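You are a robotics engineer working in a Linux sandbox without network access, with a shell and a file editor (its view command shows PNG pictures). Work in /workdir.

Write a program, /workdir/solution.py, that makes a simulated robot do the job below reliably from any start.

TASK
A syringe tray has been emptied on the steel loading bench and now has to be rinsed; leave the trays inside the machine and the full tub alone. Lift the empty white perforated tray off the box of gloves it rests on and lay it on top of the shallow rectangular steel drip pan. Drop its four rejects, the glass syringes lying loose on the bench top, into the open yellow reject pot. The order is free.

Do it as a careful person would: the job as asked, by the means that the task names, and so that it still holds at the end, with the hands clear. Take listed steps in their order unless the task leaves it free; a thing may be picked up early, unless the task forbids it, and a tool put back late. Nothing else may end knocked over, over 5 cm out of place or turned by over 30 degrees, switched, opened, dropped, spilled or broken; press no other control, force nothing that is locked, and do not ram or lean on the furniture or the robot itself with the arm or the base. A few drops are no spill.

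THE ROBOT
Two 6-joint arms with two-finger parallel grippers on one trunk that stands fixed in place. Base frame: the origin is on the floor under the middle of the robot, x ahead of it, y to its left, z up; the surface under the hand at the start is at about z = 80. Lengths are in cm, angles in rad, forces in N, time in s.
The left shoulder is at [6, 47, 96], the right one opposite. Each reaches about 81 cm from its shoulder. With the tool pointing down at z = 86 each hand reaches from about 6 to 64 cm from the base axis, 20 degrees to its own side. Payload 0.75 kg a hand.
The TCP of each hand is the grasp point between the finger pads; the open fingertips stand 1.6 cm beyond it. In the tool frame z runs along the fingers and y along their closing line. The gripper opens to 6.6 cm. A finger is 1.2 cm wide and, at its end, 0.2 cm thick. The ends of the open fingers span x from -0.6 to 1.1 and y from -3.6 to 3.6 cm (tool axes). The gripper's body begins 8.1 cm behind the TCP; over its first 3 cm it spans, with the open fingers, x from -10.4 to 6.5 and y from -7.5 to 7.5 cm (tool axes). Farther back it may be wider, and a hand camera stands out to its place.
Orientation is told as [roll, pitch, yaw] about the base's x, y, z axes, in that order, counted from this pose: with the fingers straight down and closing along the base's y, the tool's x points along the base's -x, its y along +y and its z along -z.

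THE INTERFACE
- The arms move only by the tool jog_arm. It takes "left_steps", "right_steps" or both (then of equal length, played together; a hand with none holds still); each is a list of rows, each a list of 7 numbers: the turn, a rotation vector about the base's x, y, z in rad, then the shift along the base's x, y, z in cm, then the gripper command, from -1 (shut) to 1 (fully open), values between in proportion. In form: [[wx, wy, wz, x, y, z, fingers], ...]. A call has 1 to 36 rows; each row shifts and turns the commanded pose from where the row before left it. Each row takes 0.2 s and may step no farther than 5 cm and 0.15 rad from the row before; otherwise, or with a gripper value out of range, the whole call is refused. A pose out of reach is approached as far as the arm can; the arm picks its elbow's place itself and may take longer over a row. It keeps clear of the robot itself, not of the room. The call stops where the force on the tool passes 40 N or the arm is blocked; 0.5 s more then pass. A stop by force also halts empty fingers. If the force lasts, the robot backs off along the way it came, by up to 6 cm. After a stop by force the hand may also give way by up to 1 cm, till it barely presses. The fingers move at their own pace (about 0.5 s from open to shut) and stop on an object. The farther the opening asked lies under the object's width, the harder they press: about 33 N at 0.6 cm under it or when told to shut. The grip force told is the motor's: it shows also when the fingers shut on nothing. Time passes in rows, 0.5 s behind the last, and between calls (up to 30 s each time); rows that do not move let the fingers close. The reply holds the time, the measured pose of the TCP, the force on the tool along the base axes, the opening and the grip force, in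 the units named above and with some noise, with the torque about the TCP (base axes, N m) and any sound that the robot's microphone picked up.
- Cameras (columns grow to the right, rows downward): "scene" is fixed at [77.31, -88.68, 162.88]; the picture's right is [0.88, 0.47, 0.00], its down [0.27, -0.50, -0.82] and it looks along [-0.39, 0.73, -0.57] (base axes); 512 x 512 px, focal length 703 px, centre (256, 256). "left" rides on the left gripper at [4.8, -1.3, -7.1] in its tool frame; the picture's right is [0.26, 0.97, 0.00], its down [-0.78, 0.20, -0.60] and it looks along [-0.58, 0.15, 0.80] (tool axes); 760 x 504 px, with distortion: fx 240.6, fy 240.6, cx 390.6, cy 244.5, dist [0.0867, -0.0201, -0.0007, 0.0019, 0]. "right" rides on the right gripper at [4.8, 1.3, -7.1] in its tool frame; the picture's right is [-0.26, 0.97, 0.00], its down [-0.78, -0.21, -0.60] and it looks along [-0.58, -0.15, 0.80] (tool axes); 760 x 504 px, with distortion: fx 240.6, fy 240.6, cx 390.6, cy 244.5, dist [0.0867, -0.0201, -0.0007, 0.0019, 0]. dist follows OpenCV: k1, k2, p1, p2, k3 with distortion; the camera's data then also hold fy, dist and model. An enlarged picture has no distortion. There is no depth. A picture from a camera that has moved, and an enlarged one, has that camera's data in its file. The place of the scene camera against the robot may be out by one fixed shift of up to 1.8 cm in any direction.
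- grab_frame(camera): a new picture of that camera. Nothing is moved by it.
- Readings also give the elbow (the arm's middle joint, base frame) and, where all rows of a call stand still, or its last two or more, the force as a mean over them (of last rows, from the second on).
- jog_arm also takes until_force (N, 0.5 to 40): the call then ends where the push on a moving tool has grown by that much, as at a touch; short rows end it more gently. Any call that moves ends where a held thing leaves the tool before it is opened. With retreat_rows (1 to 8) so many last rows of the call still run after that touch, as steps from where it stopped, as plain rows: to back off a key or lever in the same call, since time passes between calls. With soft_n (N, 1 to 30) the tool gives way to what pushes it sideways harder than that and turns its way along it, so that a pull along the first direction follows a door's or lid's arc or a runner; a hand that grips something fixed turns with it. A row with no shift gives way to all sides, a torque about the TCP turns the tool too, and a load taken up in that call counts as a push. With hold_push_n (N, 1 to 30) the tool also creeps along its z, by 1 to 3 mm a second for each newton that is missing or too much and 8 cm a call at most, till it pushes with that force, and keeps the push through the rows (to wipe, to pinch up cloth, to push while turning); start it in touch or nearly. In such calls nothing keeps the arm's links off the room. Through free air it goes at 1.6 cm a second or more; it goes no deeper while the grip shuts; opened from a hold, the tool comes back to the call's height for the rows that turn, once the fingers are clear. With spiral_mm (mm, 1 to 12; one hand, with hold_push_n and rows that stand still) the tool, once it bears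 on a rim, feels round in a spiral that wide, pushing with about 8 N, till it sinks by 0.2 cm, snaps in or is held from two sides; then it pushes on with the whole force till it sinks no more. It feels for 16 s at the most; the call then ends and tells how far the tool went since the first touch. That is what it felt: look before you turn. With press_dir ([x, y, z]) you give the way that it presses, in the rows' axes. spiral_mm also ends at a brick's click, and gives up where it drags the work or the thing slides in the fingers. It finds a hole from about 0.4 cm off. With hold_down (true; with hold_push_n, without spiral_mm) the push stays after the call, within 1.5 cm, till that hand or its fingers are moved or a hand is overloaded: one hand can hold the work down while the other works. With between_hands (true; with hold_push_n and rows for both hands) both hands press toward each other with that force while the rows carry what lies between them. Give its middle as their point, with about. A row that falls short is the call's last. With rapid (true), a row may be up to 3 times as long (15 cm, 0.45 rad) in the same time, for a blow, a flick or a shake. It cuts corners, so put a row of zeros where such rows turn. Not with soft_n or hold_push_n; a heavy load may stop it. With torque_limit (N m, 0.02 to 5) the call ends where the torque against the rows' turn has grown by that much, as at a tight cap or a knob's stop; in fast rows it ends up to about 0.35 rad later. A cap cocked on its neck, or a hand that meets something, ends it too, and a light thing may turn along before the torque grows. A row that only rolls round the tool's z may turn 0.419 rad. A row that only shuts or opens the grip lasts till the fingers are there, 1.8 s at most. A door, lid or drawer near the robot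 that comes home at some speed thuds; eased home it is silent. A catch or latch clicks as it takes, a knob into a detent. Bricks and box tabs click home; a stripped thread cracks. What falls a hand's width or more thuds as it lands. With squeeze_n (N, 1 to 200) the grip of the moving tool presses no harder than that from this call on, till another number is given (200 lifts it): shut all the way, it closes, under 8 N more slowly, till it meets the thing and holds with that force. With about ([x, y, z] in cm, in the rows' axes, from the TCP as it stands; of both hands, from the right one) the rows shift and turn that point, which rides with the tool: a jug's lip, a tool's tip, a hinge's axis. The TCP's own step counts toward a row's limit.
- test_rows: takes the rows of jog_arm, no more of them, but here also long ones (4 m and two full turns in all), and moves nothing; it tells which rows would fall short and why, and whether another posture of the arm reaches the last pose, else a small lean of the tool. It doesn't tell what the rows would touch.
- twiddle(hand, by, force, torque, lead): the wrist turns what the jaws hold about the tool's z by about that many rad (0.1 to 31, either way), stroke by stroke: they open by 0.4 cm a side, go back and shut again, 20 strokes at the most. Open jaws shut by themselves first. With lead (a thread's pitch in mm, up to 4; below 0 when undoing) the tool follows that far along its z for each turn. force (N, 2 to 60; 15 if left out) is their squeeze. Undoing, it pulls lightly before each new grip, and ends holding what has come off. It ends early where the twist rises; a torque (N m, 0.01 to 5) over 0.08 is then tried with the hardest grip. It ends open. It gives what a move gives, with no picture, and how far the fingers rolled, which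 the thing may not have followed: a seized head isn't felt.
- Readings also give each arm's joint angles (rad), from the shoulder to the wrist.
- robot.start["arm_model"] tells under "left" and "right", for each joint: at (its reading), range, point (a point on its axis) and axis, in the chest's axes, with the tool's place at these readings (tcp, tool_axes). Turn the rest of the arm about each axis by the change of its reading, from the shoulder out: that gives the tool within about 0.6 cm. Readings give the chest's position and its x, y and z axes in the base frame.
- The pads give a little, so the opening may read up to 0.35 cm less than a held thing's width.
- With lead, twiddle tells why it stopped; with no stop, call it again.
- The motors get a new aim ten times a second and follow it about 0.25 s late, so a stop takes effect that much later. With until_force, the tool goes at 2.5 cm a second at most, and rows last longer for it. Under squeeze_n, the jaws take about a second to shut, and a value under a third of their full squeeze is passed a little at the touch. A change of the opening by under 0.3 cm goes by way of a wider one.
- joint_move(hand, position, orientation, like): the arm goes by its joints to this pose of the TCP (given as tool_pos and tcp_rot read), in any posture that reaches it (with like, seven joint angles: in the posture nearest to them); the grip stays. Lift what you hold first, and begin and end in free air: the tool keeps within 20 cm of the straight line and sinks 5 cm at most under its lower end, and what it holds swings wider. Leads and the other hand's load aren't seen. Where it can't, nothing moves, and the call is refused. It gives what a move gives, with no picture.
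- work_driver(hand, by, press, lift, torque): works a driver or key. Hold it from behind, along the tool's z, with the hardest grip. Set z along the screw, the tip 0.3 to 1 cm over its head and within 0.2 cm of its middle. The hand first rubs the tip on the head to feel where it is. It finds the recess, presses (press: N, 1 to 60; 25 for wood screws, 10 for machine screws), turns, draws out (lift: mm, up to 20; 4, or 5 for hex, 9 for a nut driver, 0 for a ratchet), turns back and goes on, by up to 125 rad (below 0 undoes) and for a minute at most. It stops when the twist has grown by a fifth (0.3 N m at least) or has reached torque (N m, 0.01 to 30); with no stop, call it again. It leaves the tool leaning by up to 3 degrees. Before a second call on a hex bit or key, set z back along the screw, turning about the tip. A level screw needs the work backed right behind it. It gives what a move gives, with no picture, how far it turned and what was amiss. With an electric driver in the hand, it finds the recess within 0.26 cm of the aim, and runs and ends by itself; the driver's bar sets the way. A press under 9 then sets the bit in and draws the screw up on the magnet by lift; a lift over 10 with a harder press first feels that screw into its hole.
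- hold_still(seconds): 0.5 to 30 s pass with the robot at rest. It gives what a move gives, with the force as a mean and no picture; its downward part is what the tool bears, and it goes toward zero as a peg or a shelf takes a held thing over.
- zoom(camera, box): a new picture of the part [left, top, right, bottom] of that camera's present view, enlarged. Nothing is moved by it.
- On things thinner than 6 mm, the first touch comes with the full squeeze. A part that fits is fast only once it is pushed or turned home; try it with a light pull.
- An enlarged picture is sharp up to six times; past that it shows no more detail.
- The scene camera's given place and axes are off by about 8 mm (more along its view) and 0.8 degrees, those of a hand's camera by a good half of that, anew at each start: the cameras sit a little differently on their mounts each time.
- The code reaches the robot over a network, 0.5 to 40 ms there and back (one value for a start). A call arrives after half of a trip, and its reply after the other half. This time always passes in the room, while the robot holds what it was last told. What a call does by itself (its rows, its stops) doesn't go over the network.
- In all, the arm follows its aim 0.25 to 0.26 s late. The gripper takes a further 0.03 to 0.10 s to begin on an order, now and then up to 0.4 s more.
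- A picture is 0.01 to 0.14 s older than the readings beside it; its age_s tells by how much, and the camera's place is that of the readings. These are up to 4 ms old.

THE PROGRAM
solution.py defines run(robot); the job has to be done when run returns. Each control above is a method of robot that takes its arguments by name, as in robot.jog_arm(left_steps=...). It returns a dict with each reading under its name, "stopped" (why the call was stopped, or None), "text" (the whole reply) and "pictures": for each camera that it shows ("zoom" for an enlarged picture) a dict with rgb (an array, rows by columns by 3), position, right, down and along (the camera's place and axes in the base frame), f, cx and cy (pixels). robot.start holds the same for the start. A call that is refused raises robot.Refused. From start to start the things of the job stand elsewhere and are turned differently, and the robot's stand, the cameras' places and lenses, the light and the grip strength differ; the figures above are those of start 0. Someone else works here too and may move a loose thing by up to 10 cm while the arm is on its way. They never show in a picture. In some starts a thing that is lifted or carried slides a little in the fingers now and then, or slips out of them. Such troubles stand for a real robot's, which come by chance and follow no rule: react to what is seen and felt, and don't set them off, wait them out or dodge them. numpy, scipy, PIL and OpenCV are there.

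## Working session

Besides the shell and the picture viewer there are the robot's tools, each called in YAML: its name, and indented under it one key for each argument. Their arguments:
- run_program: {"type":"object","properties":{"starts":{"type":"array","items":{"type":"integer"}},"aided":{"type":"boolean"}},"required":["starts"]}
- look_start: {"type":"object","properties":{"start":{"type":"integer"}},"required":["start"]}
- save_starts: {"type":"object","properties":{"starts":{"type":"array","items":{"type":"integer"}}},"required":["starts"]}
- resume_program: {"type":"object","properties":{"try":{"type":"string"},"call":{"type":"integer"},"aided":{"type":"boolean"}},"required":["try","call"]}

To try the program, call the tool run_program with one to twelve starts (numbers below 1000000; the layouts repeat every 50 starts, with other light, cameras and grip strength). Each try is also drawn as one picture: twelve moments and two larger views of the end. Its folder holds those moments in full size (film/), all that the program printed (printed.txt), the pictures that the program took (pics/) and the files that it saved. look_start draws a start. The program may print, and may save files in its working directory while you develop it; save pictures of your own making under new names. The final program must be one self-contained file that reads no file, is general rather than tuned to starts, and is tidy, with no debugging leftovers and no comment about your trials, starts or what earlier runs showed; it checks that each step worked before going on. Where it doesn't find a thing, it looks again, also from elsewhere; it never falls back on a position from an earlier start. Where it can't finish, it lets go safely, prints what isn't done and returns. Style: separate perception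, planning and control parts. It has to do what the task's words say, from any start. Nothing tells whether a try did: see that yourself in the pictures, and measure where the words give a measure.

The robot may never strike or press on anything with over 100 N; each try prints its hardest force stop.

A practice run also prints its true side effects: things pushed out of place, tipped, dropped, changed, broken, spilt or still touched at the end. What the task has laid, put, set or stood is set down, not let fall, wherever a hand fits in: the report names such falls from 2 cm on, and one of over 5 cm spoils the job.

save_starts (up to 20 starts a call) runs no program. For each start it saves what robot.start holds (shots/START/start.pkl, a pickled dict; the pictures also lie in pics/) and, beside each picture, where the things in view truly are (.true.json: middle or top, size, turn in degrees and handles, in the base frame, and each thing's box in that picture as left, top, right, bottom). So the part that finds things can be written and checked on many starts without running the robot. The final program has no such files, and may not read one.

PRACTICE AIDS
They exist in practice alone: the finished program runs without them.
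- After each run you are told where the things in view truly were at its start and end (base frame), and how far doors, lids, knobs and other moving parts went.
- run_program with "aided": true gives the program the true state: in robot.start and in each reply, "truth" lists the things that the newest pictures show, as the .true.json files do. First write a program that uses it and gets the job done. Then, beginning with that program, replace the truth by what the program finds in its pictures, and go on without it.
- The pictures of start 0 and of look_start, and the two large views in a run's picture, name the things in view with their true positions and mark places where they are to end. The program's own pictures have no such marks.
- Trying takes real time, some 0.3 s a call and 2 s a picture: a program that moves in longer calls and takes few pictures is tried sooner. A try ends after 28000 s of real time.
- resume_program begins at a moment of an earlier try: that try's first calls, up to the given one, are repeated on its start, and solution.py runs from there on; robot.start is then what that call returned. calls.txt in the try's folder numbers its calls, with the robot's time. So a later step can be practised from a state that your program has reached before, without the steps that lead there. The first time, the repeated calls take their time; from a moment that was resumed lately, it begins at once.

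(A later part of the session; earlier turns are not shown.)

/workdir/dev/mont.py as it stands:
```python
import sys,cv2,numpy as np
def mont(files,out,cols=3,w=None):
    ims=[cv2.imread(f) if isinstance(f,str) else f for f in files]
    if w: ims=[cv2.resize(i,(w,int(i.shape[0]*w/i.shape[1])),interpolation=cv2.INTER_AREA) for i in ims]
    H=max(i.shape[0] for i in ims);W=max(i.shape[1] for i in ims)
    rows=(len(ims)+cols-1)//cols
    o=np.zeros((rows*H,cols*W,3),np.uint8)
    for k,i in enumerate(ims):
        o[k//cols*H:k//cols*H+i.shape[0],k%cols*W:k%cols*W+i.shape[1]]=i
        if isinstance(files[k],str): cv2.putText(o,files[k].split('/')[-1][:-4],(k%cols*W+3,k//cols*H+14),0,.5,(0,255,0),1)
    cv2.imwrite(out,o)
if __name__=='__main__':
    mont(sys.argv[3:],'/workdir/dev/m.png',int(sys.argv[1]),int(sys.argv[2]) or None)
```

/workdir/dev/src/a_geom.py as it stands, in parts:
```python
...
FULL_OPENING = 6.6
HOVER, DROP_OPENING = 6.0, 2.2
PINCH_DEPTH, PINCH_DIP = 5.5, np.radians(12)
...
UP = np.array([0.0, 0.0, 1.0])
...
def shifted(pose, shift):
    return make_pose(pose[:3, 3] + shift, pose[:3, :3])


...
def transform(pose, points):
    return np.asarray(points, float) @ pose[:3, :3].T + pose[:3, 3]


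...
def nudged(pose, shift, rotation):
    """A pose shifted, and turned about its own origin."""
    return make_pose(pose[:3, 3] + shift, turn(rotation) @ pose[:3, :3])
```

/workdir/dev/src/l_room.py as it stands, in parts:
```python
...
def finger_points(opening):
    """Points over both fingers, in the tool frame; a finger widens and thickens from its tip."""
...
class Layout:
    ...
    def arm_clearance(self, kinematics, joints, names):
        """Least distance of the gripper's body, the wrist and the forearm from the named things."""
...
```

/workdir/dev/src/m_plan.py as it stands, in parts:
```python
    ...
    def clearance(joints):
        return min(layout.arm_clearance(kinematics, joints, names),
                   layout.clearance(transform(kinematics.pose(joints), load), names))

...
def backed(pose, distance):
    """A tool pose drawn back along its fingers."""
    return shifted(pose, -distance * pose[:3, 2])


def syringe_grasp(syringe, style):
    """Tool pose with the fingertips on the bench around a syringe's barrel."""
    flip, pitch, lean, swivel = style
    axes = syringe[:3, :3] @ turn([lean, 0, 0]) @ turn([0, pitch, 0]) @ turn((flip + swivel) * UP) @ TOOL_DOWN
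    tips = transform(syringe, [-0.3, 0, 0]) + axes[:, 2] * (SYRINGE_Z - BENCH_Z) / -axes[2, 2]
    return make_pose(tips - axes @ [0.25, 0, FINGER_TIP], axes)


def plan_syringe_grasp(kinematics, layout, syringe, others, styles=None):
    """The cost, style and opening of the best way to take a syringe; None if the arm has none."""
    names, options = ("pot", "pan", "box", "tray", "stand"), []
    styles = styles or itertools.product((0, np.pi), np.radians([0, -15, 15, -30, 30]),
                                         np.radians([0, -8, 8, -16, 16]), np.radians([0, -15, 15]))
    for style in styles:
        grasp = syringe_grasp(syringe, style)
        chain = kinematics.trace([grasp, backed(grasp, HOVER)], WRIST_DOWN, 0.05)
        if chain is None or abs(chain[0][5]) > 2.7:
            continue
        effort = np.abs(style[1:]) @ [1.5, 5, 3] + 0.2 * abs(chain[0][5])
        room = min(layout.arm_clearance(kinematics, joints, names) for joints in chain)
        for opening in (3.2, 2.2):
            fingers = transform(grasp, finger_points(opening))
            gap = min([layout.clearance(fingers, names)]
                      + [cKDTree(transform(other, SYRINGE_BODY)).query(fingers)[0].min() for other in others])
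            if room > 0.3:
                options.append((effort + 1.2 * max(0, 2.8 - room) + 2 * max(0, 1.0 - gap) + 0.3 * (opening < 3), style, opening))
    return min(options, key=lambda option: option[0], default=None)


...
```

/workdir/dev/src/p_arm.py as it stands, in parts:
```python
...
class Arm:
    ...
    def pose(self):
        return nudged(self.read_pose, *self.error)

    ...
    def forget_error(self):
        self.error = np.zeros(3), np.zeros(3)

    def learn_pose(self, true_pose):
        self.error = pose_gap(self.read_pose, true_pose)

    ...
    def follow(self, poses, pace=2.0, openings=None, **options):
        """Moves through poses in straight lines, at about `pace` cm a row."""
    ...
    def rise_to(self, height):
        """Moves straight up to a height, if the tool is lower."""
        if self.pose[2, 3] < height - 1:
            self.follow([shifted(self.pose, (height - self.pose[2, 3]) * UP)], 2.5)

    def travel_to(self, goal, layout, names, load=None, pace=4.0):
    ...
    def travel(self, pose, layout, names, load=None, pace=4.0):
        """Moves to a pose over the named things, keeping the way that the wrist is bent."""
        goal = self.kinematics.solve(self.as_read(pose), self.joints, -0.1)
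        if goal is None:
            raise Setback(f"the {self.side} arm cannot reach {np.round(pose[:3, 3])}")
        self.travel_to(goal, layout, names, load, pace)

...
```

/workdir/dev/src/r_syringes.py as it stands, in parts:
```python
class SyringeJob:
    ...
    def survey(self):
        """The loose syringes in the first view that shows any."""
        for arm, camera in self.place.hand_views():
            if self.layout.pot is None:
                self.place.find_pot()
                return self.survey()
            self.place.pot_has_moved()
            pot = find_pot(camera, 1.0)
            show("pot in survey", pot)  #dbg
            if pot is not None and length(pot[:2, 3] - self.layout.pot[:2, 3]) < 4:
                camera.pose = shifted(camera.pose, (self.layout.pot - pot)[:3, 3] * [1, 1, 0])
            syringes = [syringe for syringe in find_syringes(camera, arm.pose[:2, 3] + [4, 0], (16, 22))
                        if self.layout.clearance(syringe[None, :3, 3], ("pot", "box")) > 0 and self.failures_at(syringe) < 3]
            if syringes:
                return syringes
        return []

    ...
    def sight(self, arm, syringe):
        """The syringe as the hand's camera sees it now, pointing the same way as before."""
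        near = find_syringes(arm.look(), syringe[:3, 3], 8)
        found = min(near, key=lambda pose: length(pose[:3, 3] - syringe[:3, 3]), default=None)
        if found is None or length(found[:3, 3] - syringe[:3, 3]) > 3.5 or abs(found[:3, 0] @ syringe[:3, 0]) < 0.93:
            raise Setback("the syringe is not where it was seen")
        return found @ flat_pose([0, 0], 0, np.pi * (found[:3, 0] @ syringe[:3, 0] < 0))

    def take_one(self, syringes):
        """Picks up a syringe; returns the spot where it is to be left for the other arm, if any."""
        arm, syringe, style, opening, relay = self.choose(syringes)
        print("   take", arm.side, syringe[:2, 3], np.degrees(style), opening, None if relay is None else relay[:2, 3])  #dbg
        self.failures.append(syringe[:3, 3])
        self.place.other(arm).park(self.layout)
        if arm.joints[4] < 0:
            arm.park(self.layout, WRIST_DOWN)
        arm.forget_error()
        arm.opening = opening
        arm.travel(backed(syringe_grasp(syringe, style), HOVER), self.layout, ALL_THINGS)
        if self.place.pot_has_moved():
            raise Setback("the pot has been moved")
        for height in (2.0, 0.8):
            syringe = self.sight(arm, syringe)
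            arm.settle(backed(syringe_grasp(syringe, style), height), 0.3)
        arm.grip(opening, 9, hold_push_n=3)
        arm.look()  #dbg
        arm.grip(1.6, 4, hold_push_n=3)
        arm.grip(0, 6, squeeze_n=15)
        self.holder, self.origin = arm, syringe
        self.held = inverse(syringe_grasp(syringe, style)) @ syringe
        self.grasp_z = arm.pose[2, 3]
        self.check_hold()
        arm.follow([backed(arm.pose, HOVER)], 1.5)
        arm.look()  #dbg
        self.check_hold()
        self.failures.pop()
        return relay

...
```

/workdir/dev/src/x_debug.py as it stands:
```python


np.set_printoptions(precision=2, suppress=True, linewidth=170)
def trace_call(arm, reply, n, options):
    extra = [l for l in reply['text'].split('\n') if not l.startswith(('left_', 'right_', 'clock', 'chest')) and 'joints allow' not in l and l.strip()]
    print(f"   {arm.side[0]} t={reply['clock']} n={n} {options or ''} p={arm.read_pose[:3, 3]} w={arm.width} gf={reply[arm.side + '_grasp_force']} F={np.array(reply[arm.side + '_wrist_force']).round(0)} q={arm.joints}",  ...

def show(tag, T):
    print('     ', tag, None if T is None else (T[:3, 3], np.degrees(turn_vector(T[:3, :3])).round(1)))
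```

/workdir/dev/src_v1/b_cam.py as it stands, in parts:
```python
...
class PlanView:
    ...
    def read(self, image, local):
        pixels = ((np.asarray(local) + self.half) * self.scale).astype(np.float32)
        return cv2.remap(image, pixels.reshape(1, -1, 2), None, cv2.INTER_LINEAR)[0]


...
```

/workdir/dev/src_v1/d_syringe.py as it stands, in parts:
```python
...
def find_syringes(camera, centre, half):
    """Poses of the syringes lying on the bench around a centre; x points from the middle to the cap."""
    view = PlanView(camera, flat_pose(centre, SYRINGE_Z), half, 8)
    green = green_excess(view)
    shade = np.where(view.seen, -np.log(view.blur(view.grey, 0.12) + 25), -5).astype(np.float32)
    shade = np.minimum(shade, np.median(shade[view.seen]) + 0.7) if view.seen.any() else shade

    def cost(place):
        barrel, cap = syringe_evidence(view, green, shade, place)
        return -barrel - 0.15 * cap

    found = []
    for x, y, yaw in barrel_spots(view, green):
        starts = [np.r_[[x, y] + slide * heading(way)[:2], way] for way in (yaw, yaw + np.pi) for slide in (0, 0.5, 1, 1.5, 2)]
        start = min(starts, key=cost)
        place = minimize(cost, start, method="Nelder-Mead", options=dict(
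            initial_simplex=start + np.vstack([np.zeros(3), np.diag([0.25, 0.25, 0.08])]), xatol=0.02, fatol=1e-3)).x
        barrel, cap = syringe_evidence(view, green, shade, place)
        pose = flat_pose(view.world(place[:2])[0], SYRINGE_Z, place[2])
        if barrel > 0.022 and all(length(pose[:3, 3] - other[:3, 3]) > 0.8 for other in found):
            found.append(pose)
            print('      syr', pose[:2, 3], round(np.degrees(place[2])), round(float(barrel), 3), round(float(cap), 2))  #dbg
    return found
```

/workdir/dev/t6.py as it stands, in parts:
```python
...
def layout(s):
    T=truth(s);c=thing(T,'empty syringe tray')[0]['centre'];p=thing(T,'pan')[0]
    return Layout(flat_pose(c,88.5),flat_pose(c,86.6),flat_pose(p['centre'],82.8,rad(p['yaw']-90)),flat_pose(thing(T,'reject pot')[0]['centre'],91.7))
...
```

```bash
cd /workdir; ls runs/013_start4; for s in 0 1 3 4; do echo == $s; grep -E "Setback|take|drop|tray plan|Not done|Done|layout" runs/013_start$s/printed.txt | cut -c1-200; done
```

```text
calls.txt
film
film.png
pics
printed.txt
solution.py
== 0
   take right [ 29.07 -18.42] [180.   0.   0.   0.] 3.2 None
   drop (np.float64(0.15), (np.float64(1.137642710043695), np.float64(0.7330382858376184), np.float64(0.5)))
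   take right [ 28.56 -12.94] [180.   0.   0.   0.] 3.2 None
   drop (np.float64(0.15), (np.float64(1.137642710043695), np.float64(0.7330382858376184), np.float64(0.5)))
   take right [28.22 -7.99] [180.   0.   0.   0.] 3.2 None
   drop (np.float64(0.15), (np.float64(1.137642710043695), np.float64(0.7330382858376184), np.float64(0.5)))
   take right [28.01 -3.02] [180.   0.   0.   0.] 3.2 None
   drop (np.float64(0.15), (np.float64(1.137642710043695), np.float64(0.7330382858376184), np.float64(0.5)))
   tray plan ('left', np.float64(0.20943951023931956), 'right')
Done.
== 1
   take right [ 27.76 -21.63] [180.   0.   0.   0.] 3.2 None
   drop (np.float64(0.15), (np.float64(1.148933987140924), np.float64(0.7330382858376184), np.float64(0.5)))
   take right [ 27.2  -17.82] [180.   0.   0.   0.] 3.2 None
   drop (np.float64(0.15), (np.float64(1.148933987140924), np.float64(0.7330382858376184), np.float64(0.5)))
   take right [ 27.02 -12.75] [180.   0.   0.   0.] 3.2 None
   drop (np.float64(0.15), (np.float64(1.148933987140924), np.float64(0.7330382858376184), np.float64(0.5)))
   take right [26.95 -6.68] [180.   0.   0.   0.] 3.2 None
   drop (np.float64(0.15), (np.float64(1.148933987140924), np.float64(0.7330382858376184), np.float64(0.5)))
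   tray plan ('right', np.float64(0.20943951023931956), 'right')
Done.
== 3
   take left [31.09  2.42] [180.   0.   0.   0.] 3.2 None
   drop (np.float64(0.3864718814445429), (np.float64(-0.5700043019289882), np.float64(0.8726646259971648), np.float64(0.0)))
   take left [30.61 -2.46] [180.   0.   0.   0.] 3.2 None
   drop (np.float64(0.3864718814445429), (np.float64(-0.5700043019289882), np.float64(0.8726646259971648), np.float64(0.0)))
   take left [30.05 -7.33] [180.  15.   0.   0.] 3.2 None
   drop (np.float64(1.0355377318434063), (np.float64(-0.9190701523278542), np.float64(0.6108652381980153), np.float64(1.0)))
Setback: the left arm was held up: out of reach
Setback: the left arm was held up: out of reach
   drop (np.float64(1.0355377318434063), (np.float64(-0.9190701523278542), np.float64(0.6108652381980153), np.float64(1.0)))
Setback: the left arm was held up: out of reach
Setback: the left arm was held up: out of reach
   drop (np.float64(1.0355377318434063), (np.float64(-0.9190701523278542), np.float64(0.6108652381980153), np.float64(1.0)))
Setback: the left arm was held up: out of reach
Setback: the left arm was held up: out of reach
   drop (np.float64(1.0355377318434063), (np.float64(-0.9190701523278542), np.float64(0.6108652381980153), np.float64(1.0)))
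Setback: the left arm was held up: out of reach
Setback: the left arm was held up: out of reach
   drop (np.float64(1.0355377318434063), (np.float64(-0.9190701523278542), np.float64(0.6108652381980153), np.float64(1.0)))
Setback: the left arm was held up: out of reach
Setback: the left arm was held up: out of reach
   drop (np.float64(1.0355377318434063), (np.float64(-0.9190701523278542), np.float64(0.6108652381980153), np.float64(1.0)))
   take left [ 29.57 -12.18] [180.  30.   8.   0.] 3.2 None
   drop (np.float64(0.8817431922383384), (np.float64(-0.5700043019289882), np.float64(1.3962634015954636), np.float64(-2.0)))
Setback: the left arm was held up: out of reach
Setback: the left arm was held up: out of reach
   drop (np.float64(0.8817431922383384), (np.float64(-0.5700043019289882), np.float64(1.3962634015954636), np.float64(-2.0)))
   tray plan ('left', np.float64(0.20943951023931956), 'left')
Done.
== 4
   take right [ 29.56 -20.07] [180.   0.   0.   0.] 3.2 None
Setback: the syringe is not where it was seen
   take right [ 29.74 -14.86] [180.   0.   0.   0.] 3.2 None
   drop (np.float64(0.15), (np.float64(1.1800415796601718), np.float64(0.7330382858376184), np.float64(0.5)))
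   take right [30.03 -9.71] [180.   0.   0.   0.] 3.2 None
   drop (np.float64(0.15), (np.float64(1.1800415796601718), np.float64(0.7330382858376184), np.float64(0.5)))
   take right [30.09 -4.61] [180.   0.   0.   0.] 3.2 None
   drop (np.float64(0.15), (np.float64(1.1800415796601718), np.float64(0.7330382858376184), np.float64(0.5)))
   take right [ 29.54 -20.11] [180.   0.   0.   0.] 3.2 None
Setback: the syringe is not where it was seen
   take right [ 29.54 -19.94] [180.   0.   0.   0.] 3.2 None
Setback: the syringe is not where it was seen
   take left [61.37 46.15] [180.   0.   0.   0.] 3.2 None
Setback: the syringe is not where it was seen
   take left [61.12 46.04] [180.   0.   0.   0.] 3.2 None
Setback: the syringe is not where it was seen
   take right [ 32.42 -18.03] [0. 0. 0. 0.] 3.2 None
   drop (np.float64(0.44999999999999996), (np.float64(1.1800415796601718), np.float64(0.7330382858376184), np.float64(1.5)))
   tray plan ('right', np.float64(0.20943951023931956), 'right')
Done.
```

```bash
cd /workdir; cut -c1-200 runs/013_start4/printed.txt | head -120
```

```text
      tray (array([57.51, 21.24, 88.42]), array([-0.4, -0.1, -0.1]))
      pan (array([60.87, -9.11, 82.8 ]), array([0. , 0. , 8.2]))
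      pot (array([33.07, 18.72, 91.7 ]), array([0., 0., 0.]))
   l t=7.5 n=22  p=[ 42.35  58.2  105.44] w=6.6 gf=0.1 F=[12.  5.  4.] q=[-0.29 -0.39  2.19 -0.04  0.51  0.04] 
   r t=8.9 n=4  p=[ 26.04 -10.16 104.72] w=6.6 gf=0.0 F=[1. 1. 7.] q=[1.04 0.23 1.32 0.07 1.62 1.04] 
      pot (array([33.07, 18.74, 91.7 ]), array([0., 0., 0.]))
      pot in survey (array([32.92, 20.62, 91.39]), array([0., 0., 0.]))
      syr [ 29.63 -15.05] 178 0.049 0.49
      syr [29.8  -9.98] 179 0.051 0.45
      syr [29.88 -4.92] 178 0.049 0.39
      syr [ 29.56 -20.07] 179 0.043 0.49
   take right [ 29.56 -20.07] [180.   0.   0.   0.] 3.2 None
   r t=18.3 n=13  p=[ 29.68 -20.26  86.47] w=3.18 gf=0.1 F=[ 8. 11. -3.] q=[0.84 0.21 1.99 0.01 0.98 0.85] 
      pot (array([33.06, 18.74, 91.7 ]), array([0., 0., 0.]))
Setback: the syringe is not where it was seen
   r t=20.4 n=6  p=[ 29.85 -20.2   97.39] w=3.18 gf=0.1 F=[-0.  1. -8.] q=[0.84 0.06 1.79 0.01 1.33 0.86] 
   r t=22.7 n=9  p=[ 26.14 -10.07 104.99] w=6.58 gf=0.0 F=[ -7. -14.  -8.] q=[1.04 0.22 1.32 0.06 1.62 1.04] 
      pot (array([33.06, 18.73, 91.7 ]), array([0., 0., 0.]))
      pot in survey (array([32.86, 20.45, 91.71]), array([0., 0., 0.]))
      syr [ 29.74 -14.86] 179 0.05 0.48
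      syr [29.92 -4.74] 179 0.05 0.41
      syr [29.84 -9.8 ] 179 0.048 0.47
      syr [ 29.62 -19.89] 179 0.04 0.49
   take right [ 29.74 -14.86] [180.   0.   0.   0.] 3.2 None
   r t=30.7 n=11  p=[ 30.14 -14.6   87.82] w=3.2 gf=0.0 F=[1. 2. 6.] q=[0.93 0.3  1.8  0.01 1.04 0.95] 
      pot (array([33.04, 18.74, 91.7 ]), array([0., 0., 0.]))
      syr [30.45 -7.84] 183 0.04 0.48
      syr [ 30.08 -18.02] 178 0.044 0.46
      syr [ 33.16 -13.18] 349 0.036 0.5
      syr [ 30.21 -12.94] 178 0.044 0.29
   r t=33.2 n=5  p=[ 30.59 -13.55  83.46] w=3.2 gf=0.0 F=[ -8. -11.   4.] q=[ 0.94  0.41  1.78 -0.01  0.95  0.98] 
   r t=34.1 n=2  p=[ 30.81 -12.96  83.59] w=3.2 gf=0.1 F=[ -8. -11.   3.] q=[ 0.94  0.42  1.77 -0.    0.95  0.99] 
      syr [ 30.35 -13.01] 179 0.047 0.4
      syr [30.41 -7.85] 178 0.023 0.64
   r t=35.7 n=2  p=[ 31.07 -12.57  82.64] w=3.2 gf=0.1 F=[1. 4. 6.] q=[0.94 0.44 1.77 0.   0.92 0.96] 
   r t=36.6 n=2  p=[ 30.93 -12.84  82.37] w=3.2 gf=0.0 F=[1. 2. 4.] q=[0.94 0.45 1.77 0.01 0.92 0.96] 
   r t=38.9 n=9 {'hold_push_n': 3} p=[ 30.92 -12.97  81.76] w=3.2 gf=0.0 F=[0. 2. 8.] q=[0.94 0.46 1.78 0.01 0.9  0.96] 
   r t=40.5 n=4 {'hold_push_n': 3} p=[ 30.9  -12.98  81.76] w=1.64 gf=0.8 F=[-1. -3. 11.] q=[0.94 0.46 1.78 0.01 0.9  0.96] 
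   r t=43.0 n=6 {'squeeze_n': 15} p=[ 30.94 -12.97  81.76] w=0.66 gf=26.4 F=[-4. -4. 13.] q=[0.94 0.46 1.78 0.01 0.9  0.96] 
   r t=44.8 n=6  p=[ 30.69 -13.44  85.57] w=0.69 gf=14.3 F=[-0. -0. -9.] q=[0.94 0.39 1.73 0.   1.06 0.96] 
   drop (np.float64(0.15), (np.float64(1.1800415796601718), np.float64(0.7330382858376184), np.float64(0.5)))
   r t=46.8 n=6  p=[ 30.93 -13.15  96.74] w=0.69 gf=14.1 F=[ 0. -1. -8.] q=[0.93 0.27 1.53 0.   1.39 0.96] 
   r t=51.0 n=18  p=[ 31.35  14.14 102.57] w=0.69 gf=14.3 F=[ -9. -20.  -4.] q=[ 1.16  0.58  1.05  0.08  0.68 -0.07] 
      pot in hand (array([32.3 , 19.63, 91.96]), array([0., 0., 0.]))
      pot (array([33.07, 18.74, 91.7 ]), array([0., 0., 0.]))
   r t=53.0 n=6  p=[32.02 19.33 97.75] w=0.69 gf=14.0 F=[-10. -28.  -4.] q=[ 1.2   0.84  0.74 -0.03  0.71  0.03] 
      pot in hand (array([33.27, 18.82, 91.7 ]), array([0., 0., 0.]))
      pot (array([33.11, 18.78, 91.7 ]), array([0., 0., 0.]))
   r t=54.7 n=4  p=[32.15 19.4  94.24] w=0.69 gf=14.0 F=[1. 5. 5.] q=[ 1.2   0.86  0.83 -0.02  0.61  0.03] 
   r t=55.6 n=2  p=[32.29 19.16 93.22] w=0.69 gf=13.9 F=[ -9. -24.  -2.] q=[ 1.2   0.87  0.84 -0.02  0.6   0.03] 
   r t=56.6 n=2  p=[32.3  19.16 93.25] w=0.69 gf=13.8 F=[ -9. -23.  -3.] q=[ 1.2   0.87  0.84 -0.02  0.6   0.03] 
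   r t=57.5 n=2  p=[32.47 19.27 93.8 ] w=0.69 gf=13.9 F=[ -9. -26.  -2.] q=[ 1.2   0.87  0.83 -0.03  0.61  0.03] 
   r t=59.9 n=4  p=[32.48 19.24 93.6 ] w=2.18 gf=0.0 F=[3. 5. 1.] q=[ 1.2   0.87  0.83 -0.03  0.6   0.03] 
   r t=61.7 n=6  p=[ 30.82  15.52 100.  ] w=2.18 gf=0.1 F=[10. 26.  2.] q=[ 1.2   0.65  0.99 -0.01  0.69  0.02] 
   r t=66.1 n=19  p=[ 26.11  -9.68 105.99] w=6.55 gf=0.1 F=[ 9. 16.  4.] q=[1.07 0.26 1.23 0.02 1.7  1.07] 
      pot (array([33.1 , 18.75, 91.7 ]), array([0., 0., 0.]))
      pot in survey (array([32.67, 20.31, 91.62]), array([0., 0., 0.]))
      syr [30.08 -4.67] 179 0.047 0.42
      syr [30.03 -9.71] 179 0.051 0.47
      syr [ 29.79 -19.81] 179 0.042 0.5
   take right [30.03 -9.71] [180.   0.   0.   0.] 3.2 None
   r t=74.9 n=11  p=[ 30.21 -10.21  89.01] w=3.16 gf=0.1 F=[1. 2. 6.] q=[0.99 0.37 1.64 0.01 1.1  1.01] 
      pot (array([33.1 , 18.75, 91.7 ]), array([0., 0., 0.]))
      syr [30.24 -2.77] 181 0.039 0.45
      syr [30.13 -8.  ] 178 0.038 0.31
   r t=77.1 n=5  p=[30.39 -8.42 83.3 ] w=3.16 gf=0.0 F=[ -7. -12.   2.] q=[1.   0.53 1.59 0.   1.03 1.04] 
   r t=78.0 n=2  p=[30.75 -7.94 83.52] w=3.16 gf=0.1 F=[-4. -5.  2.] q=[1.   0.54 1.57 0.   1.04 1.04] 
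      syr [30.34 -8.06] 178 0.049 0.4
   r t=79.4 n=2  p=[31.03 -7.75 82.77] w=3.16 gf=0.0 F=[2. 2. 6.] q=[1.   0.55 1.57 0.   1.01 1.04] 
   r t=80.4 n=2  p=[30.95 -7.97 82.38] w=3.16 gf=0.1 F=[-0.  2.  4.] q=[1.   0.56 1.58 0.   1.01 1.04] 
   r t=82.7 n=9 {'hold_push_n': 3} p=[30.96 -7.99 81.81] w=3.1 gf=0.0 F=[-2. -2.  6.] q=[1.   0.57 1.58 0.   0.99 1.04] 
   r t=84.7 n=4 {'hold_push_n': 3} p=[30.97 -7.95 81.81] w=1.62 gf=0.8 F=[-4. -6.  9.] q=[1.   0.57 1.58 0.   0.99 1.04] 
   r t=87.0 n=6 {'squeeze_n': 15} p=[31.01 -8.03 81.8 ] w=0.66 gf=15.6 F=[-1. -0. 13.] q=[1.   0.56 1.58 0.   0.99 1.04] 
   r t=88.6 n=5  p=[30.66 -8.6  85.49] w=0.66 gf=14.9 F=[-0. -0. -8.] q=[1.   0.51 1.54 0.   1.13 1.04] 
   drop (np.float64(0.15), (np.float64(1.1800415796601718), np.float64(0.7330382858376184), np.float64(0.5)))
   r t=90.6 n=6  p=[31.07 -8.12 96.62] w=0.68 gf=15.3 F=[ 0. -0. -8.] q=[ 1.    0.41  1.31 -0.    1.46  1.04] 
   r t=95.1 n=19  p=[ 31.12  14.01 102.63] w=0.68 gf=15.5 F=[ -8. -19.  -3.] q=[ 1.16  0.57  1.06  0.09  0.68 -0.08] 
      pot in hand (array([32.34, 19.66, 91.95]), array([0., 0., 0.]))
      pot (array([33.11, 18.75, 91.7 ]), array([0., 0., 0.]))
   r t=97.2 n=6  p=[32.34 19.27 98.05] w=0.68 gf=15.0 F=[-3. -8.  1.] q=[ 1.2   0.85  0.73 -0.01  0.73  0.02] 
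      pot in hand (array([33.25, 18.87, 91.76]), array([0., 0., 0.]))
      pot (array([33.14, 18.78, 91.7 ]), array([0., 0., 0.]))
   r t=98.9 n=4  p=[32.34 19.5  94.18] w=0.68 gf=14.9 F=[2. 5. 5.] q=[ 1.2   0.87  0.81 -0.04  0.61  0.04] 
   r t=99.8 n=2  p=[32.17 19.39 93.45] w=0.68 gf=16.2 F=[2. 6. 6.] q=[ 1.2   0.87  0.83 -0.03  0.6   0.03] 
   r t=101.8 n=4  p=[32.18 19.4  93.43] w=2.17 gf=0.0 F=[ 5. 14.  3.] q=[ 1.2   0.87  0.83 -0.03  0.6   0.03] 
   r t=103.5 n=6  p=[30.87 15.44 99.39] w=2.17 gf=0.1 F=[10. 26.  3.] q=[ 1.19  0.66  1.   -0.01  0.68  0.02] 
   r t=108.0 n=19  p=[ 26.08  -9.72 106.04] w=6.63 gf=0.0 F=[ 8. 17.  4.] q=[1.06 0.26 1.23 0.03 1.7  1.06] 
      pot (array([33.12, 18.76, 91.7 ]), array([0., 0., 0.]))
      pot in survey (array([32.65, 20.29, 91.69]), array([0., 0., 0.]))
      syr [30.09 -4.61] 179 0.048 0.41
      syr [ 29.8  -19.78] 178 0.042 0.48
   take right [30.09 -4.61] [180.   0.   0.   0.] 3.2 None
   r t=116.2 n=10  p=[30.29 -5.06 88.98] w=3.2 gf=0.0 F=[-0.  2.  5.] q=[1.04 0.51 1.41 0.01 1.2  1.07] 
      pot (array([33.1 , 18.76, 91.7 ]), array([0., 0., 0.]))
      syr [30.18 -3.03] 177 0.041 0.31
   r t=118.3 n=5  p=[30.5  -3.49 83.14] w=3.2 gf=0.0 F=[ -8. -15.   3.] q=[ 1.06  0.65  1.36 -0.    1.13  1.1 ] 
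   r t=119.3 n=2  p=[30.84 -2.91 83.52] w=3.2 gf=0.1 F=[ -8. -16.   0.] q=[ 1.06  0.67  1.33 -0.    1.14  1.1 ] 
      syr [30.28 -3.1 ] 178 0.047 0.41
   r t=120.7 n=2  p=[30.82 -2.89 82.58] w=3.2 gf=0.0 F=[2. 4. 5.] q=[1.06 0.68 1.33 0.01 1.12 1.09] 
   r t=123.0 n=9 {'hold_push_n': 3} p=[30.87 -2.79 81.85] w=3.23 gf=1.3 F=[2. 6. 7.] q=[1.06 0.69 1.34 0.01 1.1  1.09] 
   r t=125.0 n=4 {'hold_push_n': 3} p=[30.88 -2.95 81.83] w=1.56 gf=0.3 F=[-0. -2. 12.] q=[1.05 0.69 1.34 0.01 1.1  1.08] 
   r t=127.4 n=6 {'squeeze_n': 15} p=[30.92 -2.95 81.83] w=0.67 gf=24.4 F=[-2. -2. 11.] q=[1.05 0.69 1.34 0.01 1.1  1.08] 
   r t=128.9 n=5  p=[30.79 -3.34 85.14] w=0.68 gf=24.6 F=[-0. -0. -8.] q=[1.05 0.66 1.29 0.01 1.24 1.08] 
   drop (np.float64(0.15), (np.float64(1.1800415796601718), np.float64(0.7330382858376184), np.float64(0.5)))
   r t=131.0 n=6  p=[31.01 -2.79 96.62] w=0.68 gf=24.3 F=[ 0. -1. -9.] q=[1.05 0.59 1.02 0.   1.57 1.08] 
   r t=135.6 n=20  p=[ 31.24  14.05 102.51] w=0.68 gf=23.9 F=[-3. -5. -1.] q=[ 1.16  0.58  1.04  0.1   0.69 -0.08] 
      pot in hand (array([32.34, 19.69, 91.94]), array([0., 0., 0.]))
      pot (array([33.12, 18.77, 91.7 ]), array([0., 0., 0.]))
   r t=137.6 n=6  p=[32.15 19.27 98.67] w=0.68 gf=24.3 F=[ -5. -13.  -0.] q=[ 1.2   0.84  0.73 -0.02  0.73  0.02] 
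   r t=138.6 n=2  p=[32.16 19.31 98.44] w=0.68 gf=24.4 F=[ -3. -10.   0.] q=[ 1.2   0.84  0.73 -0.02  0.72  0.02] 
   r t=139.5 n=2  p=[32.15 19.25 97.92] w=0.68 gf=24.5 F=[1. 1. 5.] q=[ 1.2   0.84  0.73 -0.02  0.72  0.03] 
      pot in hand (array([33.26, 18.86, 91.73]), array([0., 0., 0.]))
      pot (array([33.15, 18.8 , 91.7 ]), array([0., 0., 0.]))
   r t=141.1 n=4  p=[32.19 19.41 93.54] w=0.68 gf=24.4 F=[1. 6. 6.] q=[ 1.2   0.87  0.82 -0.03  0.61  0.04] 
   r t=143.1 n=4  p=[32.24 19.41 93.52] w=2.17 gf=0.0 F=[4. 6. 2.] q=[ 1.2   0.87  0.83 -0.03  0.61  0.04] 
   r t=144.8 n=6  p=[30.78 15.36 99.32] w=2.17 gf=0.2 F=[10. 26.  2.] q=[ 1.2   0.66  1.01 -0.02  0.69  0.02] 
   r t=149.1 n=18  p=[ 26.07  -9.58 106.07] w=6.57 gf=0.0 F=[ 9. 16.  4.] q=[1.07 0.26 1.23 0.02 1.7  1.07] 
      pot (array([33.14, 18.82, 91.7 ]), array([0., 0., 0.]))
      pot in survey (array([32.94, 20.62, 91.45]), array([0., 0., 0.]))
      syr [ 29.54 -20.11] 179 0.039 0.49
```

```bash
cd /workdir; grep -n "take left \[30.05" runs/013_start3/printed.txt; awk '/take left \[30.05/{f=1} f{print; n++} n>40{exit}' runs/013_start3/printed.txt | cut -c1-330; echo ...;  awk '/take left \[ 29.57/{f=1} f{print; n++} n>28{exit}' runs/013_start3/printed.txt | cut -c1-330
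```

```text
79:   take left [30.05 -7.33] [180.  15.   0.   0.] 3.2 None
   take left [30.05 -7.33] [180.  15.   0.   0.] 3.2 None
   r t=135.5 n=24  p=[ 42.28 -57.91 105.24] w=6.59 gf=0.1 F=[13. -4.  4.] q=[-0.3  -0.39  2.19  0.03  0.52 -0.03] 
   l t=141.6 n=27  p=[28.89 -6.8  87.07] w=3.18 gf=0.1 F=[-4. 17. -1.] q=[ 1.25  0.88  0.84 -0.25  1.35  1.21] 
      pot (array([35.11, 28.31, 91.7 ]), array([0., 0., 0.]))
      syr [29.26 -7.55] 182 0.049 0.39
      syr [ 29.63 -12.36] 182 0.034 0.5
   l t=143.6 n=4  p=[28.96 -7.39 83.48] w=3.18 gf=0.1 F=[-9. 26.  1.] q=[ 1.25  0.96  0.79 -0.26  1.33  1.35] 
      syr [29.42 -7.66] 182 0.057 0.46
   l t=145.0 n=2  p=[29.17 -7.69 82.4 ] w=3.18 gf=0.1 F=[-7. 21.  3.] q=[ 1.25  0.99  0.77 -0.26  1.31  1.35] 
   l t=147.3 n=9 {'hold_push_n': 3} p=[29.41 -7.95 81.62] w=3.08 gf=0.1 F=[-9. 24.  7.] q=[ 1.25  1.01  0.77 -0.26  1.29  1.35] 
   l t=149.3 n=4 {'hold_push_n': 3} p=[29.43 -8.26 81.61] w=1.64 gf=0.0 F=[  4. -21.  10.] q=[ 1.25  1.01  0.77 -0.26  1.28  1.35] 
   l t=151.4 n=6 {'squeeze_n': 15} p=[29.45 -8.24 81.62] w=0.69 gf=16.5 F=[-4. 11.  4.] q=[ 1.25  1.01  0.77 -0.26  1.28  1.35] 
   l t=152.9 n=5  p=[28.1  -7.32 84.2 ] w=0.66 gf=16.2 F=[ 0.  1. -8.] q=[ 1.27  0.97  0.75 -0.27  1.39  1.35] 
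   drop (np.float64(1.0355377318434063), (np.float64(-0.9190701523278542), np.float64(0.6108652381980153), np.float64(1.0)))
   l t=154.9 n=7  p=[28.09 -7.93 95.78] w=0.66 gf=16.7 F=[-4. 11. -1.] q=[ 1.27  1.02  0.27 -0.26  1.77  1.25] ['left hand out of reach, approached as far as the arm can: row 5 (row 5: the arm is stretched; short by 1.5 cm and 0.0 rad)']
Setback: the left arm was held up: out of reach
   l t=155.6 n=2  p=[28.05 -7.74 94.56] w=0.66 gf=16.8 F=[  5. -16.   1.] q=[ 1.27  1.02  0.31 -0.26  1.76  1.25] ['left hand out of reach, approached as far as the arm can: row 1 (row 1: the arm is stretched; short by 1.6 cm and 0.0 rad)']
Setback: the left arm was held up: out of reach
   drop (np.float64(1.0355377318434063), (np.float64(-0.9190701523278542), np.float64(0.6108652381980153), np.float64(1.0)))
   l t=156.7 n=2  p=[28.02 -7.76 95.77] w=0.66 gf=16.4 F=[-2.  8. -2.] q=[ 1.27  1.02  0.27 -0.26  1.78  1.25] ['left hand out of reach, approached as far as the arm can: row 1 (row 1: the arm is stretched; short by 1.8 cm and 0.0 rad)']
Setback: the left arm was held up: out of reach
   l t=157.5 n=2  p=[27.91 -7.53 95.45] w=0.66 gf=17.0 F=[ 0.  1. -3.] q=[ 1.27  1.05  0.22 -0.26  1.81  1.24] ['left hand out of reach, approached as far as the arm can: row 1 (row 1: the arm is stretched; short by 1.4 cm and 0.0 rad)']
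Setback: the left arm was held up: out of reach
   drop (np.float64(1.0355377318434063), (np.float64(-0.9190701523278542), np.float64(0.6108652381980153), np.float64(1.0)))
   l t=158.6 n=2  p=[27.95 -7.57 95.36] w=0.66 gf=16.6 F=[ 0. -1. -5.] q=[ 1.27  1.06  0.2  -0.26  1.83  1.23] ['left hand out of reach, approached as far as the arm can: row 1 (row 1: the arm is stretched; short by 1.1 cm and 0.0 rad)']
Setback: the left arm was held up: out of reach
   l t=159.3 n=2  p=[27.94 -7.56 95.3 ] w=0.66 gf=16.8 F=[ 0. -2. -6.] q=[ 1.27  1.06  0.2  -0.26  1.83  1.23] ['left hand out of reach, approached as far as the arm can: row 1 (row 1: the arm is stretched; short by 2.1 cm and 0.0 rad)']
Setback: the left arm was held up: out of reach
   drop (np.float64(1.0355377318434063), (np.float64(-0.9190701523278542), np.float64(0.6108652381980153), np.float64(1.0)))
   l t=160.6 n=2  p=[27.94 -7.54 95.43] w=0.66 gf=17.0 F=[ 2. -3. -7.] q=[ 1.27  1.06  0.2  -0.26  1.82  1.23] ['left hand out of reach, approached as far as the arm can: row 1 (row 1: the arm is stretched; short by 1.2 cm and 0.0 rad)']
Setback: the left arm was held up: out of reach
   l t=161.3 n=2  p=[27.9  -7.43 95.5 ] w=0.66 gf=16.7 F=[ 2. -3. -7.] q=[ 1.27  1.05  0.21 -0.26  1.82  1.24] ['left hand out of reach, approached as far as the arm can: row 1 (row 1: the arm is stretched; short by 2.1 cm and 0.0 rad)']
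Setback: the left arm was held up: out of reach
   drop (np.float64(1.0355377318434063), (np.float64(-0.9190701523278542), np.float64(0.6108652381980153), np.float64(1.0)))
   l t=162.5 n=2  p=[27.84 -7.29 95.66] w=0.66 gf=16.4 F=[ 0. -2. -7.] q=[ 1.27  1.04  0.22 -0.26  1.83  1.23] ['left hand out of reach, approached as far as the arm can: row 1 (row 1: the arm is stretched; short by 1.0 cm and 0.0 rad)']
Setback: the left arm was held up: out of reach
   l t=163.2 n=2  p=[27.82 -7.19 96.07] w=0.66 gf=16.7 F=[ 1. -1. -6.] q=[ 1.27  1.02  0.25 -0.26  1.82  1.24] ['left hand out of reach, approached as far as the arm can: row 1 (row 1: the arm is stretched; short by 1.7 cm and 0.0 rad)']
Setback: the left arm was held up: out of reach
   drop (np.float64(1.0355377318434063), (np.float64(-0.9190701523278542), np.float64(0.6108652381980153), np.float64(1.0)))
   l t=171.7 n=36  p=[ 36.11  22.94 107.1 ] w=0.66 gf=16.5 F=[12. -5.  3.] q=[ 0.33 -0.17  1.93  0.81  1.13 -0.86] 
   l t=174.6 n=12  p=[ 31.99  32.66 103.33] w=0.66 gf=16.5 F=[10. -0.  4.] q=[ 0.03 -0.57  2.47  1.05  0.91 -1.46] 
...
   take left [ 29.57 -12.18] [180.  30.   8.   0.] 3.2 None
   r t=204.2 n=24  p=[ 42.39 -57.78 105.26] w=6.59 gf=0.1 F=[11. -2.  4.] q=[-0.29 -0.38  2.19  0.01  0.52 -0.01] 
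   l t=210.7 n=29  p=[ 26.78 -10.53  86.19] w=3.19 gf=0.2 F=[-4. 24.  1.] q=[ 1.37  0.87  0.96 -0.54  1.11  1.52] 
      pot (array([35.11, 28.31, 91.7 ]), array([0., 0., 0.]))
      syr [ 28.93 -11.99] 183 0.043 0.44
   l t=212.6 n=4  p=[ 27.66 -11.81  83.19] w=3.19 gf=0.0 F=[-6. 28.  2.] q=[ 1.37  1.03  0.75 -0.54  1.2   1.62] 
      syr [ 29.01 -12.43] 183 0.04 0.48
   l t=214.0 n=2  p=[ 28.61 -11.96  82.17] w=3.19 gf=0.1 F=[-6. 25.  4.] q=[ 1.36  1.06  0.71 -0.54  1.19  1.61] 
   l t=216.3 n=9 {'hold_push_n': 3} p=[ 29.04 -12.36  81.54] w=3.2 gf=0.6 F=[-9. 25.  6.] q=[ 1.35  1.09  0.68 -0.53  1.19  1.59] 
   l t=219.1 n=4 {'hold_push_n': 3} p=[ 29.16 -12.47  81.47] w=1.61 gf=0.8 F=[-8. 27.  7.] q=[ 1.35  1.1   0.67 -0.54  1.19  1.59] 
   l t=221.3 n=6 {'squeeze_n': 15} p=[ 29.32 -12.58  81.42] w=0.67 gf=27.4 F=[-4.  8.  6.] q=[ 1.35  1.11  0.64 -0.53  1.2   1.58] 
   l t=222.8 n=5  p=[ 26.61 -11.62  83.66] w=0.67 gf=27.8 F=[  7. -30.  -6.] q=[ 1.39  1.02  0.74 -0.53  1.24  1.61] 
   drop (np.float64(0.8817431922383384), (np.float64(-0.5700043019289882), np.float64(1.3962634015954636), np.float64(-2.0)))
   l t=225.0 n=7  p=[ 26.57 -11.87  96.11] w=0.67 gf=28.0 F=[-2. 15. -0.] q=[ 1.39  1.04  0.29 -0.5   1.6   1.41] ['left hand out of reach, approached as far as the arm can: row 5 (row 5: the arm is stretched; short by 0.5 cm and 0.0 rad)']
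Setback: the left arm was held up: out of reach
   l t=225.7 n=2  p=[ 26.54 -11.8   96.49] w=0.67 gf=28.2 F=[-0.  4. -0.] q=[ 1.39  1.04  0.27 -0.5   1.62  1.4 ] ['left hand out of reach, approached as far as the arm can: row 1 (row 1: the arm is stretched; short by 0.9 cm and 0.0 rad)']
Setback: the left arm was held up: out of reach
   drop (np.float64(0.8817431922383384), (np.float64(-0.5700043019289882), np.float64(1.3962634015954636), np.float64(-2.0)))
   l t=232.7 n=29  p=[ 34.49  28.61 102.72] w=0.67 gf=28.7 F=[10. -8.  5.] q=[ 0.56 -0.15  1.86  0.02  1.29 -0.  ] 
      pot in hand (array([34.71, 27.02, 91.61]), array([0., 0., 0.]))
      pot (array([35.11, 28.32, 91.7 ]), array([0., 0., 0.]))
   l t=234.6 n=6  p=[34.93 27.05 96.83] w=0.67 gf=27.8 F=[ 2. -0.  6.] q=[ 0.61 -0.1   2.01 -0.    1.04  0.03] 
   l t=235.5 n=2  p=[34.97 26.92 95.8 ] w=0.67 gf=27.3 F=[-1.  2.  3.] q=[ 0.61 -0.07  2.02 -0.01  1.02  0.05] 
      pot in hand (array([35.25, 28.86, 91.55]), array([0., 0., 0.]))
      pot (array([35.11, 28.42, 91.7 ]), array([0., 0., 0.]))
   l t=237.2 n=5  p=[35.05 27.15 90.53] w=0.67 gf=28.1 F=[ 1. -2.  6.] q=[ 0.6   0.01  2.12 -0.01  0.84  0.04] 
   l t=238.7 n=4  p=[35.02 27.23 90.42] w=2.16 gf=0.2 F=[2. 0. 5.] q=[ 0.6   0.01  2.12 -0.01  0.84  0.03] ['heard: thud']
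   l t=240.6 n=7  p=[ 34.44  27.9  100.38] w=2.16 gf=0.0 F=[ 1. -0. -8.] q=[ 0.59 -0.13  1.91 -0.01  1.22  0.03] 
   l t=244.4 n=16  p=[ 42.53  58.   106.27] w=2.16 gf=0.2 F=[12.  0.  5.] q=[-0.29 -0.4   2.19  0.01  0.5  -0.01] 
```

```bash
cd /workdir; ls runs/013_start4/pics | grep png | head -30 | tr '\n' ' '; cd dev; python3 mont.py 2 760 $(ls ../runs/013_start4/pics/*_right.png | grep -v 000_ | head -6)
```

```text
000_left.png 000_right.png 000_scene.png 001_scene.png 002_zoom.png 003_scene.png 004_scene.png 008_right.png 009_scene.png 012_scene.png 013_right.png 016_right.png 017_scene.png 020_scene.png 021_right.png 024_right.png 029_right.png 034_right.png 038_right.png 039_scene.png 041_right.png 042_scene.png 047_zoom.png 053_right.png 054_scene.png 057_scene.png 058_right.png 061_right.png 066_right.png 071_right.png 
```

View /workdir/dev/m.png

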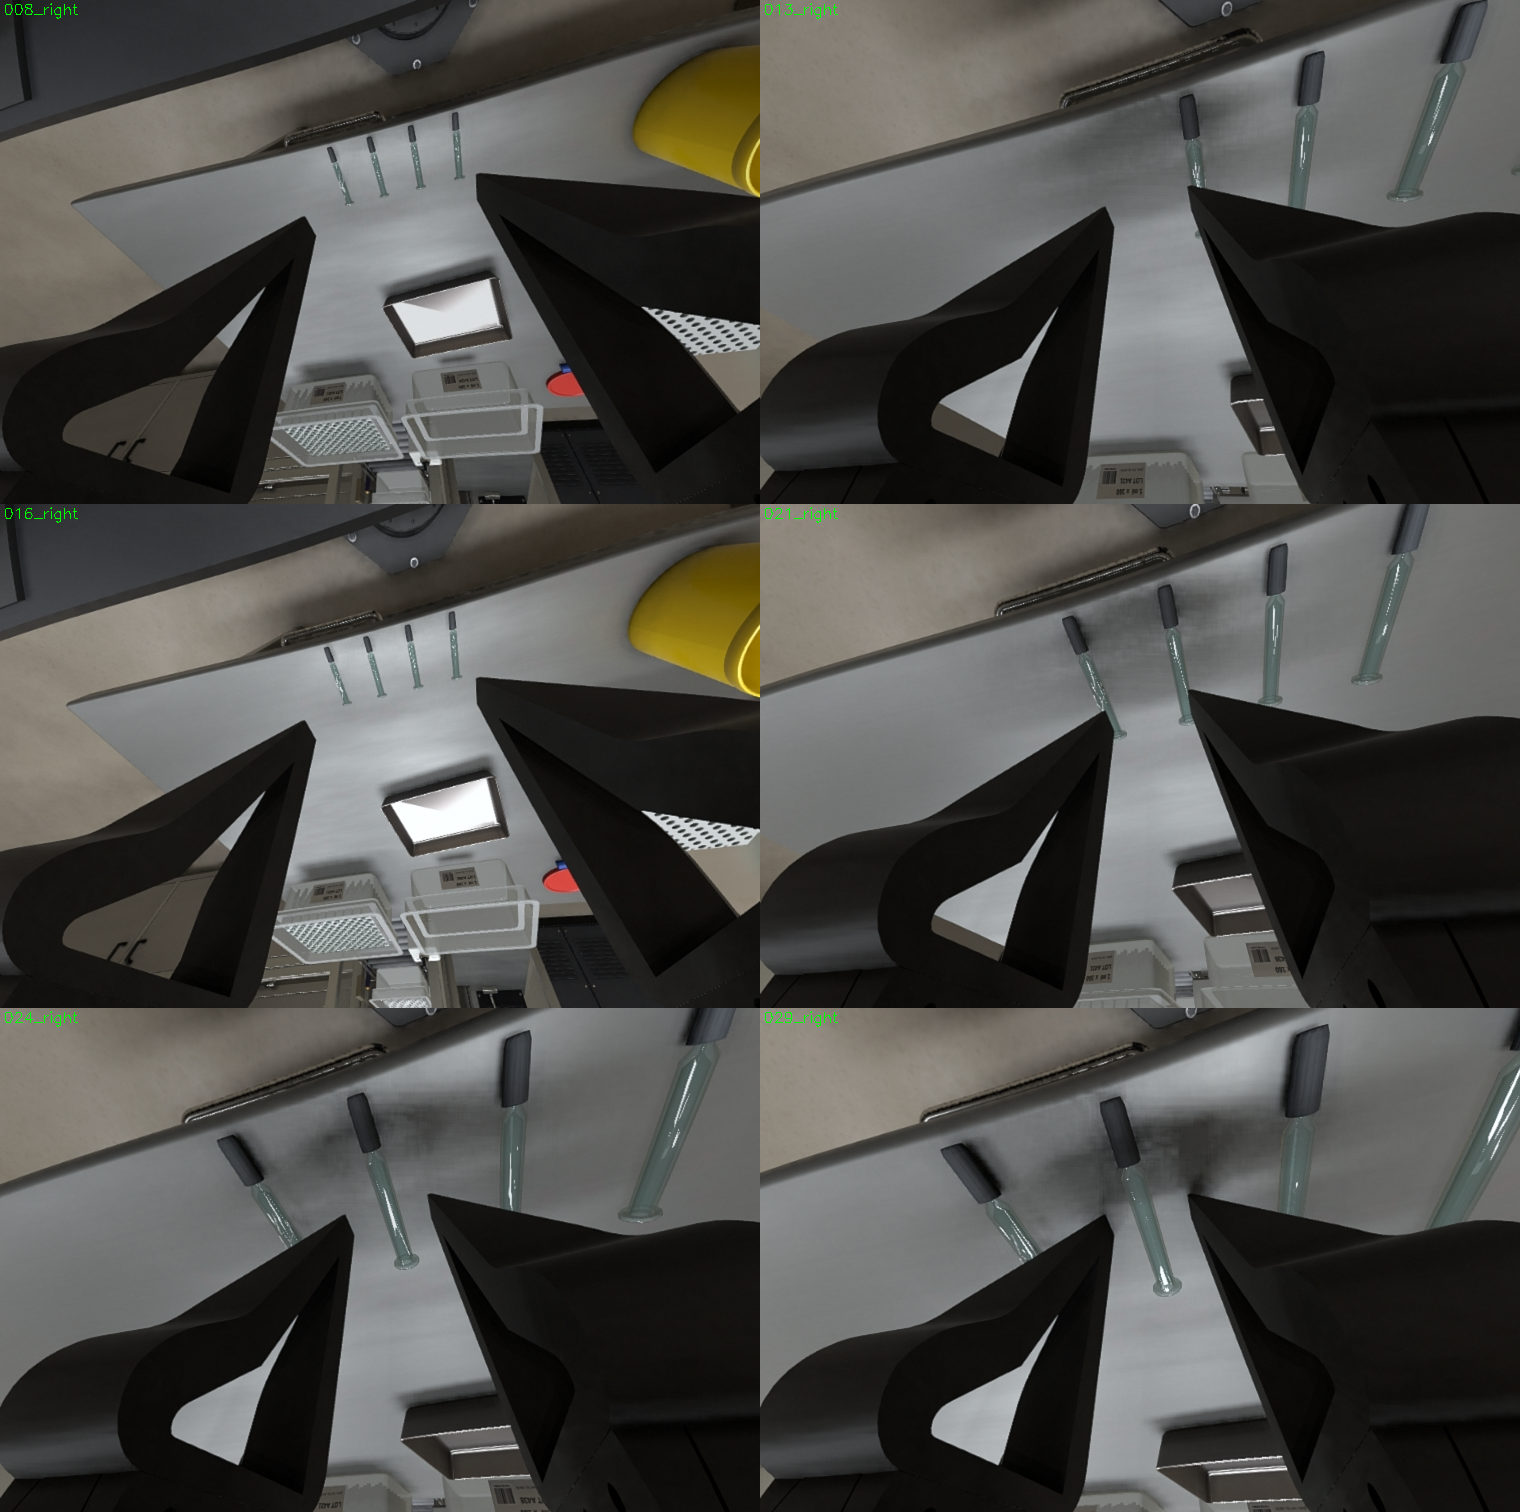

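```bash
cd /workdir/dev; grep -B3 "take left \[61" ../runs/013_start4/printed.txt | cut -c1-150; cat > ed.py <<'E'
def sub(f,a,b,c=1):
    f='/workdir/dev/src/'+f
    s=open(f).read(); assert a in s,(f,a); open(f,'w').write(s.replace(a,b,c))
E
python3 - <<'E'
from ed import sub
sub('p_arm.py','''        """Moves straight up to a height, if the tool is lower."""
        if self.pose[2, 3] < height - 1:
            self.follow([shifted(self.pose, (height - self.pose[2, 3]) * UP)], 2.5)
''','''        """Raises the arm at the shoulder until the tool is at a height."""
        joints, poses = self.joints, []
        while self.kinematics.pose(joints)[2, 3] < height and len(poses) < 15:
            joints = joints - 0.04 * np.eye(6)[1]
            poses.append(nudged(self.kinematics.pose(joints), *self.error))
        if poses:
            self.follow(poses, 2.5)
''')
sub('r_syringes.py','''                camera.pose = shifted(camera.pose, (self.layout.pot - pot)[:3, 3] * [1, 1, 0])
''','''                offset = (self.layout.pot - pot)[:3, 3] * [1, 1, 0]
                camera.pose = shifted(camera.pose, offset)
                arm.learn_pose(shifted(arm.pose, offset))
''')
sub('r_syringes.py','''        arm.forget_error()
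        arm.opening = opening
        arm.travel(backed(syringe_grasp(syringe, style), HOVER)''','''        arm.opening = HOVER_OPENING
        arm.travel(backed(syringe_grasp(syringe, style), HOVER)''')
sub('r_syringes.py','''            syringe = self.sight(arm, syringe)
''','''            syringe = self.sight(arm, syringe)
            arm.opening = opening
''')
sub('a_geom.py','HOVER, DROP_OPENING = 6.0, 2.2','HOVER, HOVER_OPENING, DROP_OPENING = 6.0, 5.6, 2.2')
sub('m_plan.py','''        room = min(layout.arm_clearance(kinematics, joints, names) for joints in chain)
        for opening''','''        room = min([layout.arm_clearance(kinematics, joints, names) for joints in chain]
                   + [layout.clearance(transform(backed(grasp, HOVER), finger_points(HOVER_OPENING)), names) + 0.5])
        for opening''')
sub('d_syringe.py','if barrel > 0.022 and all(','if 0.022 < barrel < 0.1 and cap > 0.15 and all(')
open('/workdir/dev/src/x_debug.py','a').write('''
_print, _log = print, open('log.txt', 'w')
def print(*a):
    _print(*a, file=_log, flush=True)
    if str(a[0]).startswith(('Setback', 'Done', 'Not done')): _print(*a)
''')
E
./build.sh
```

```text
      pot (array([33.11, 18.83, 91.7 ]), array([0., 0., 0.]))
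      pot in survey None
      syr [61.37 46.15] 189 0.073 0.25
   take left [61.37 46.15] [180.   0.   0.   0.] 3.2 None
--
      pot (array([33.15, 18.83, 91.7 ]), array([0., 0., 0.]))
      pot in survey None
      syr [61.12 46.04] 189 0.075 0.2
   take left [61.12 46.04] [180.   0.   0.   0.] 3.2 None
1387 ../solution.py
```

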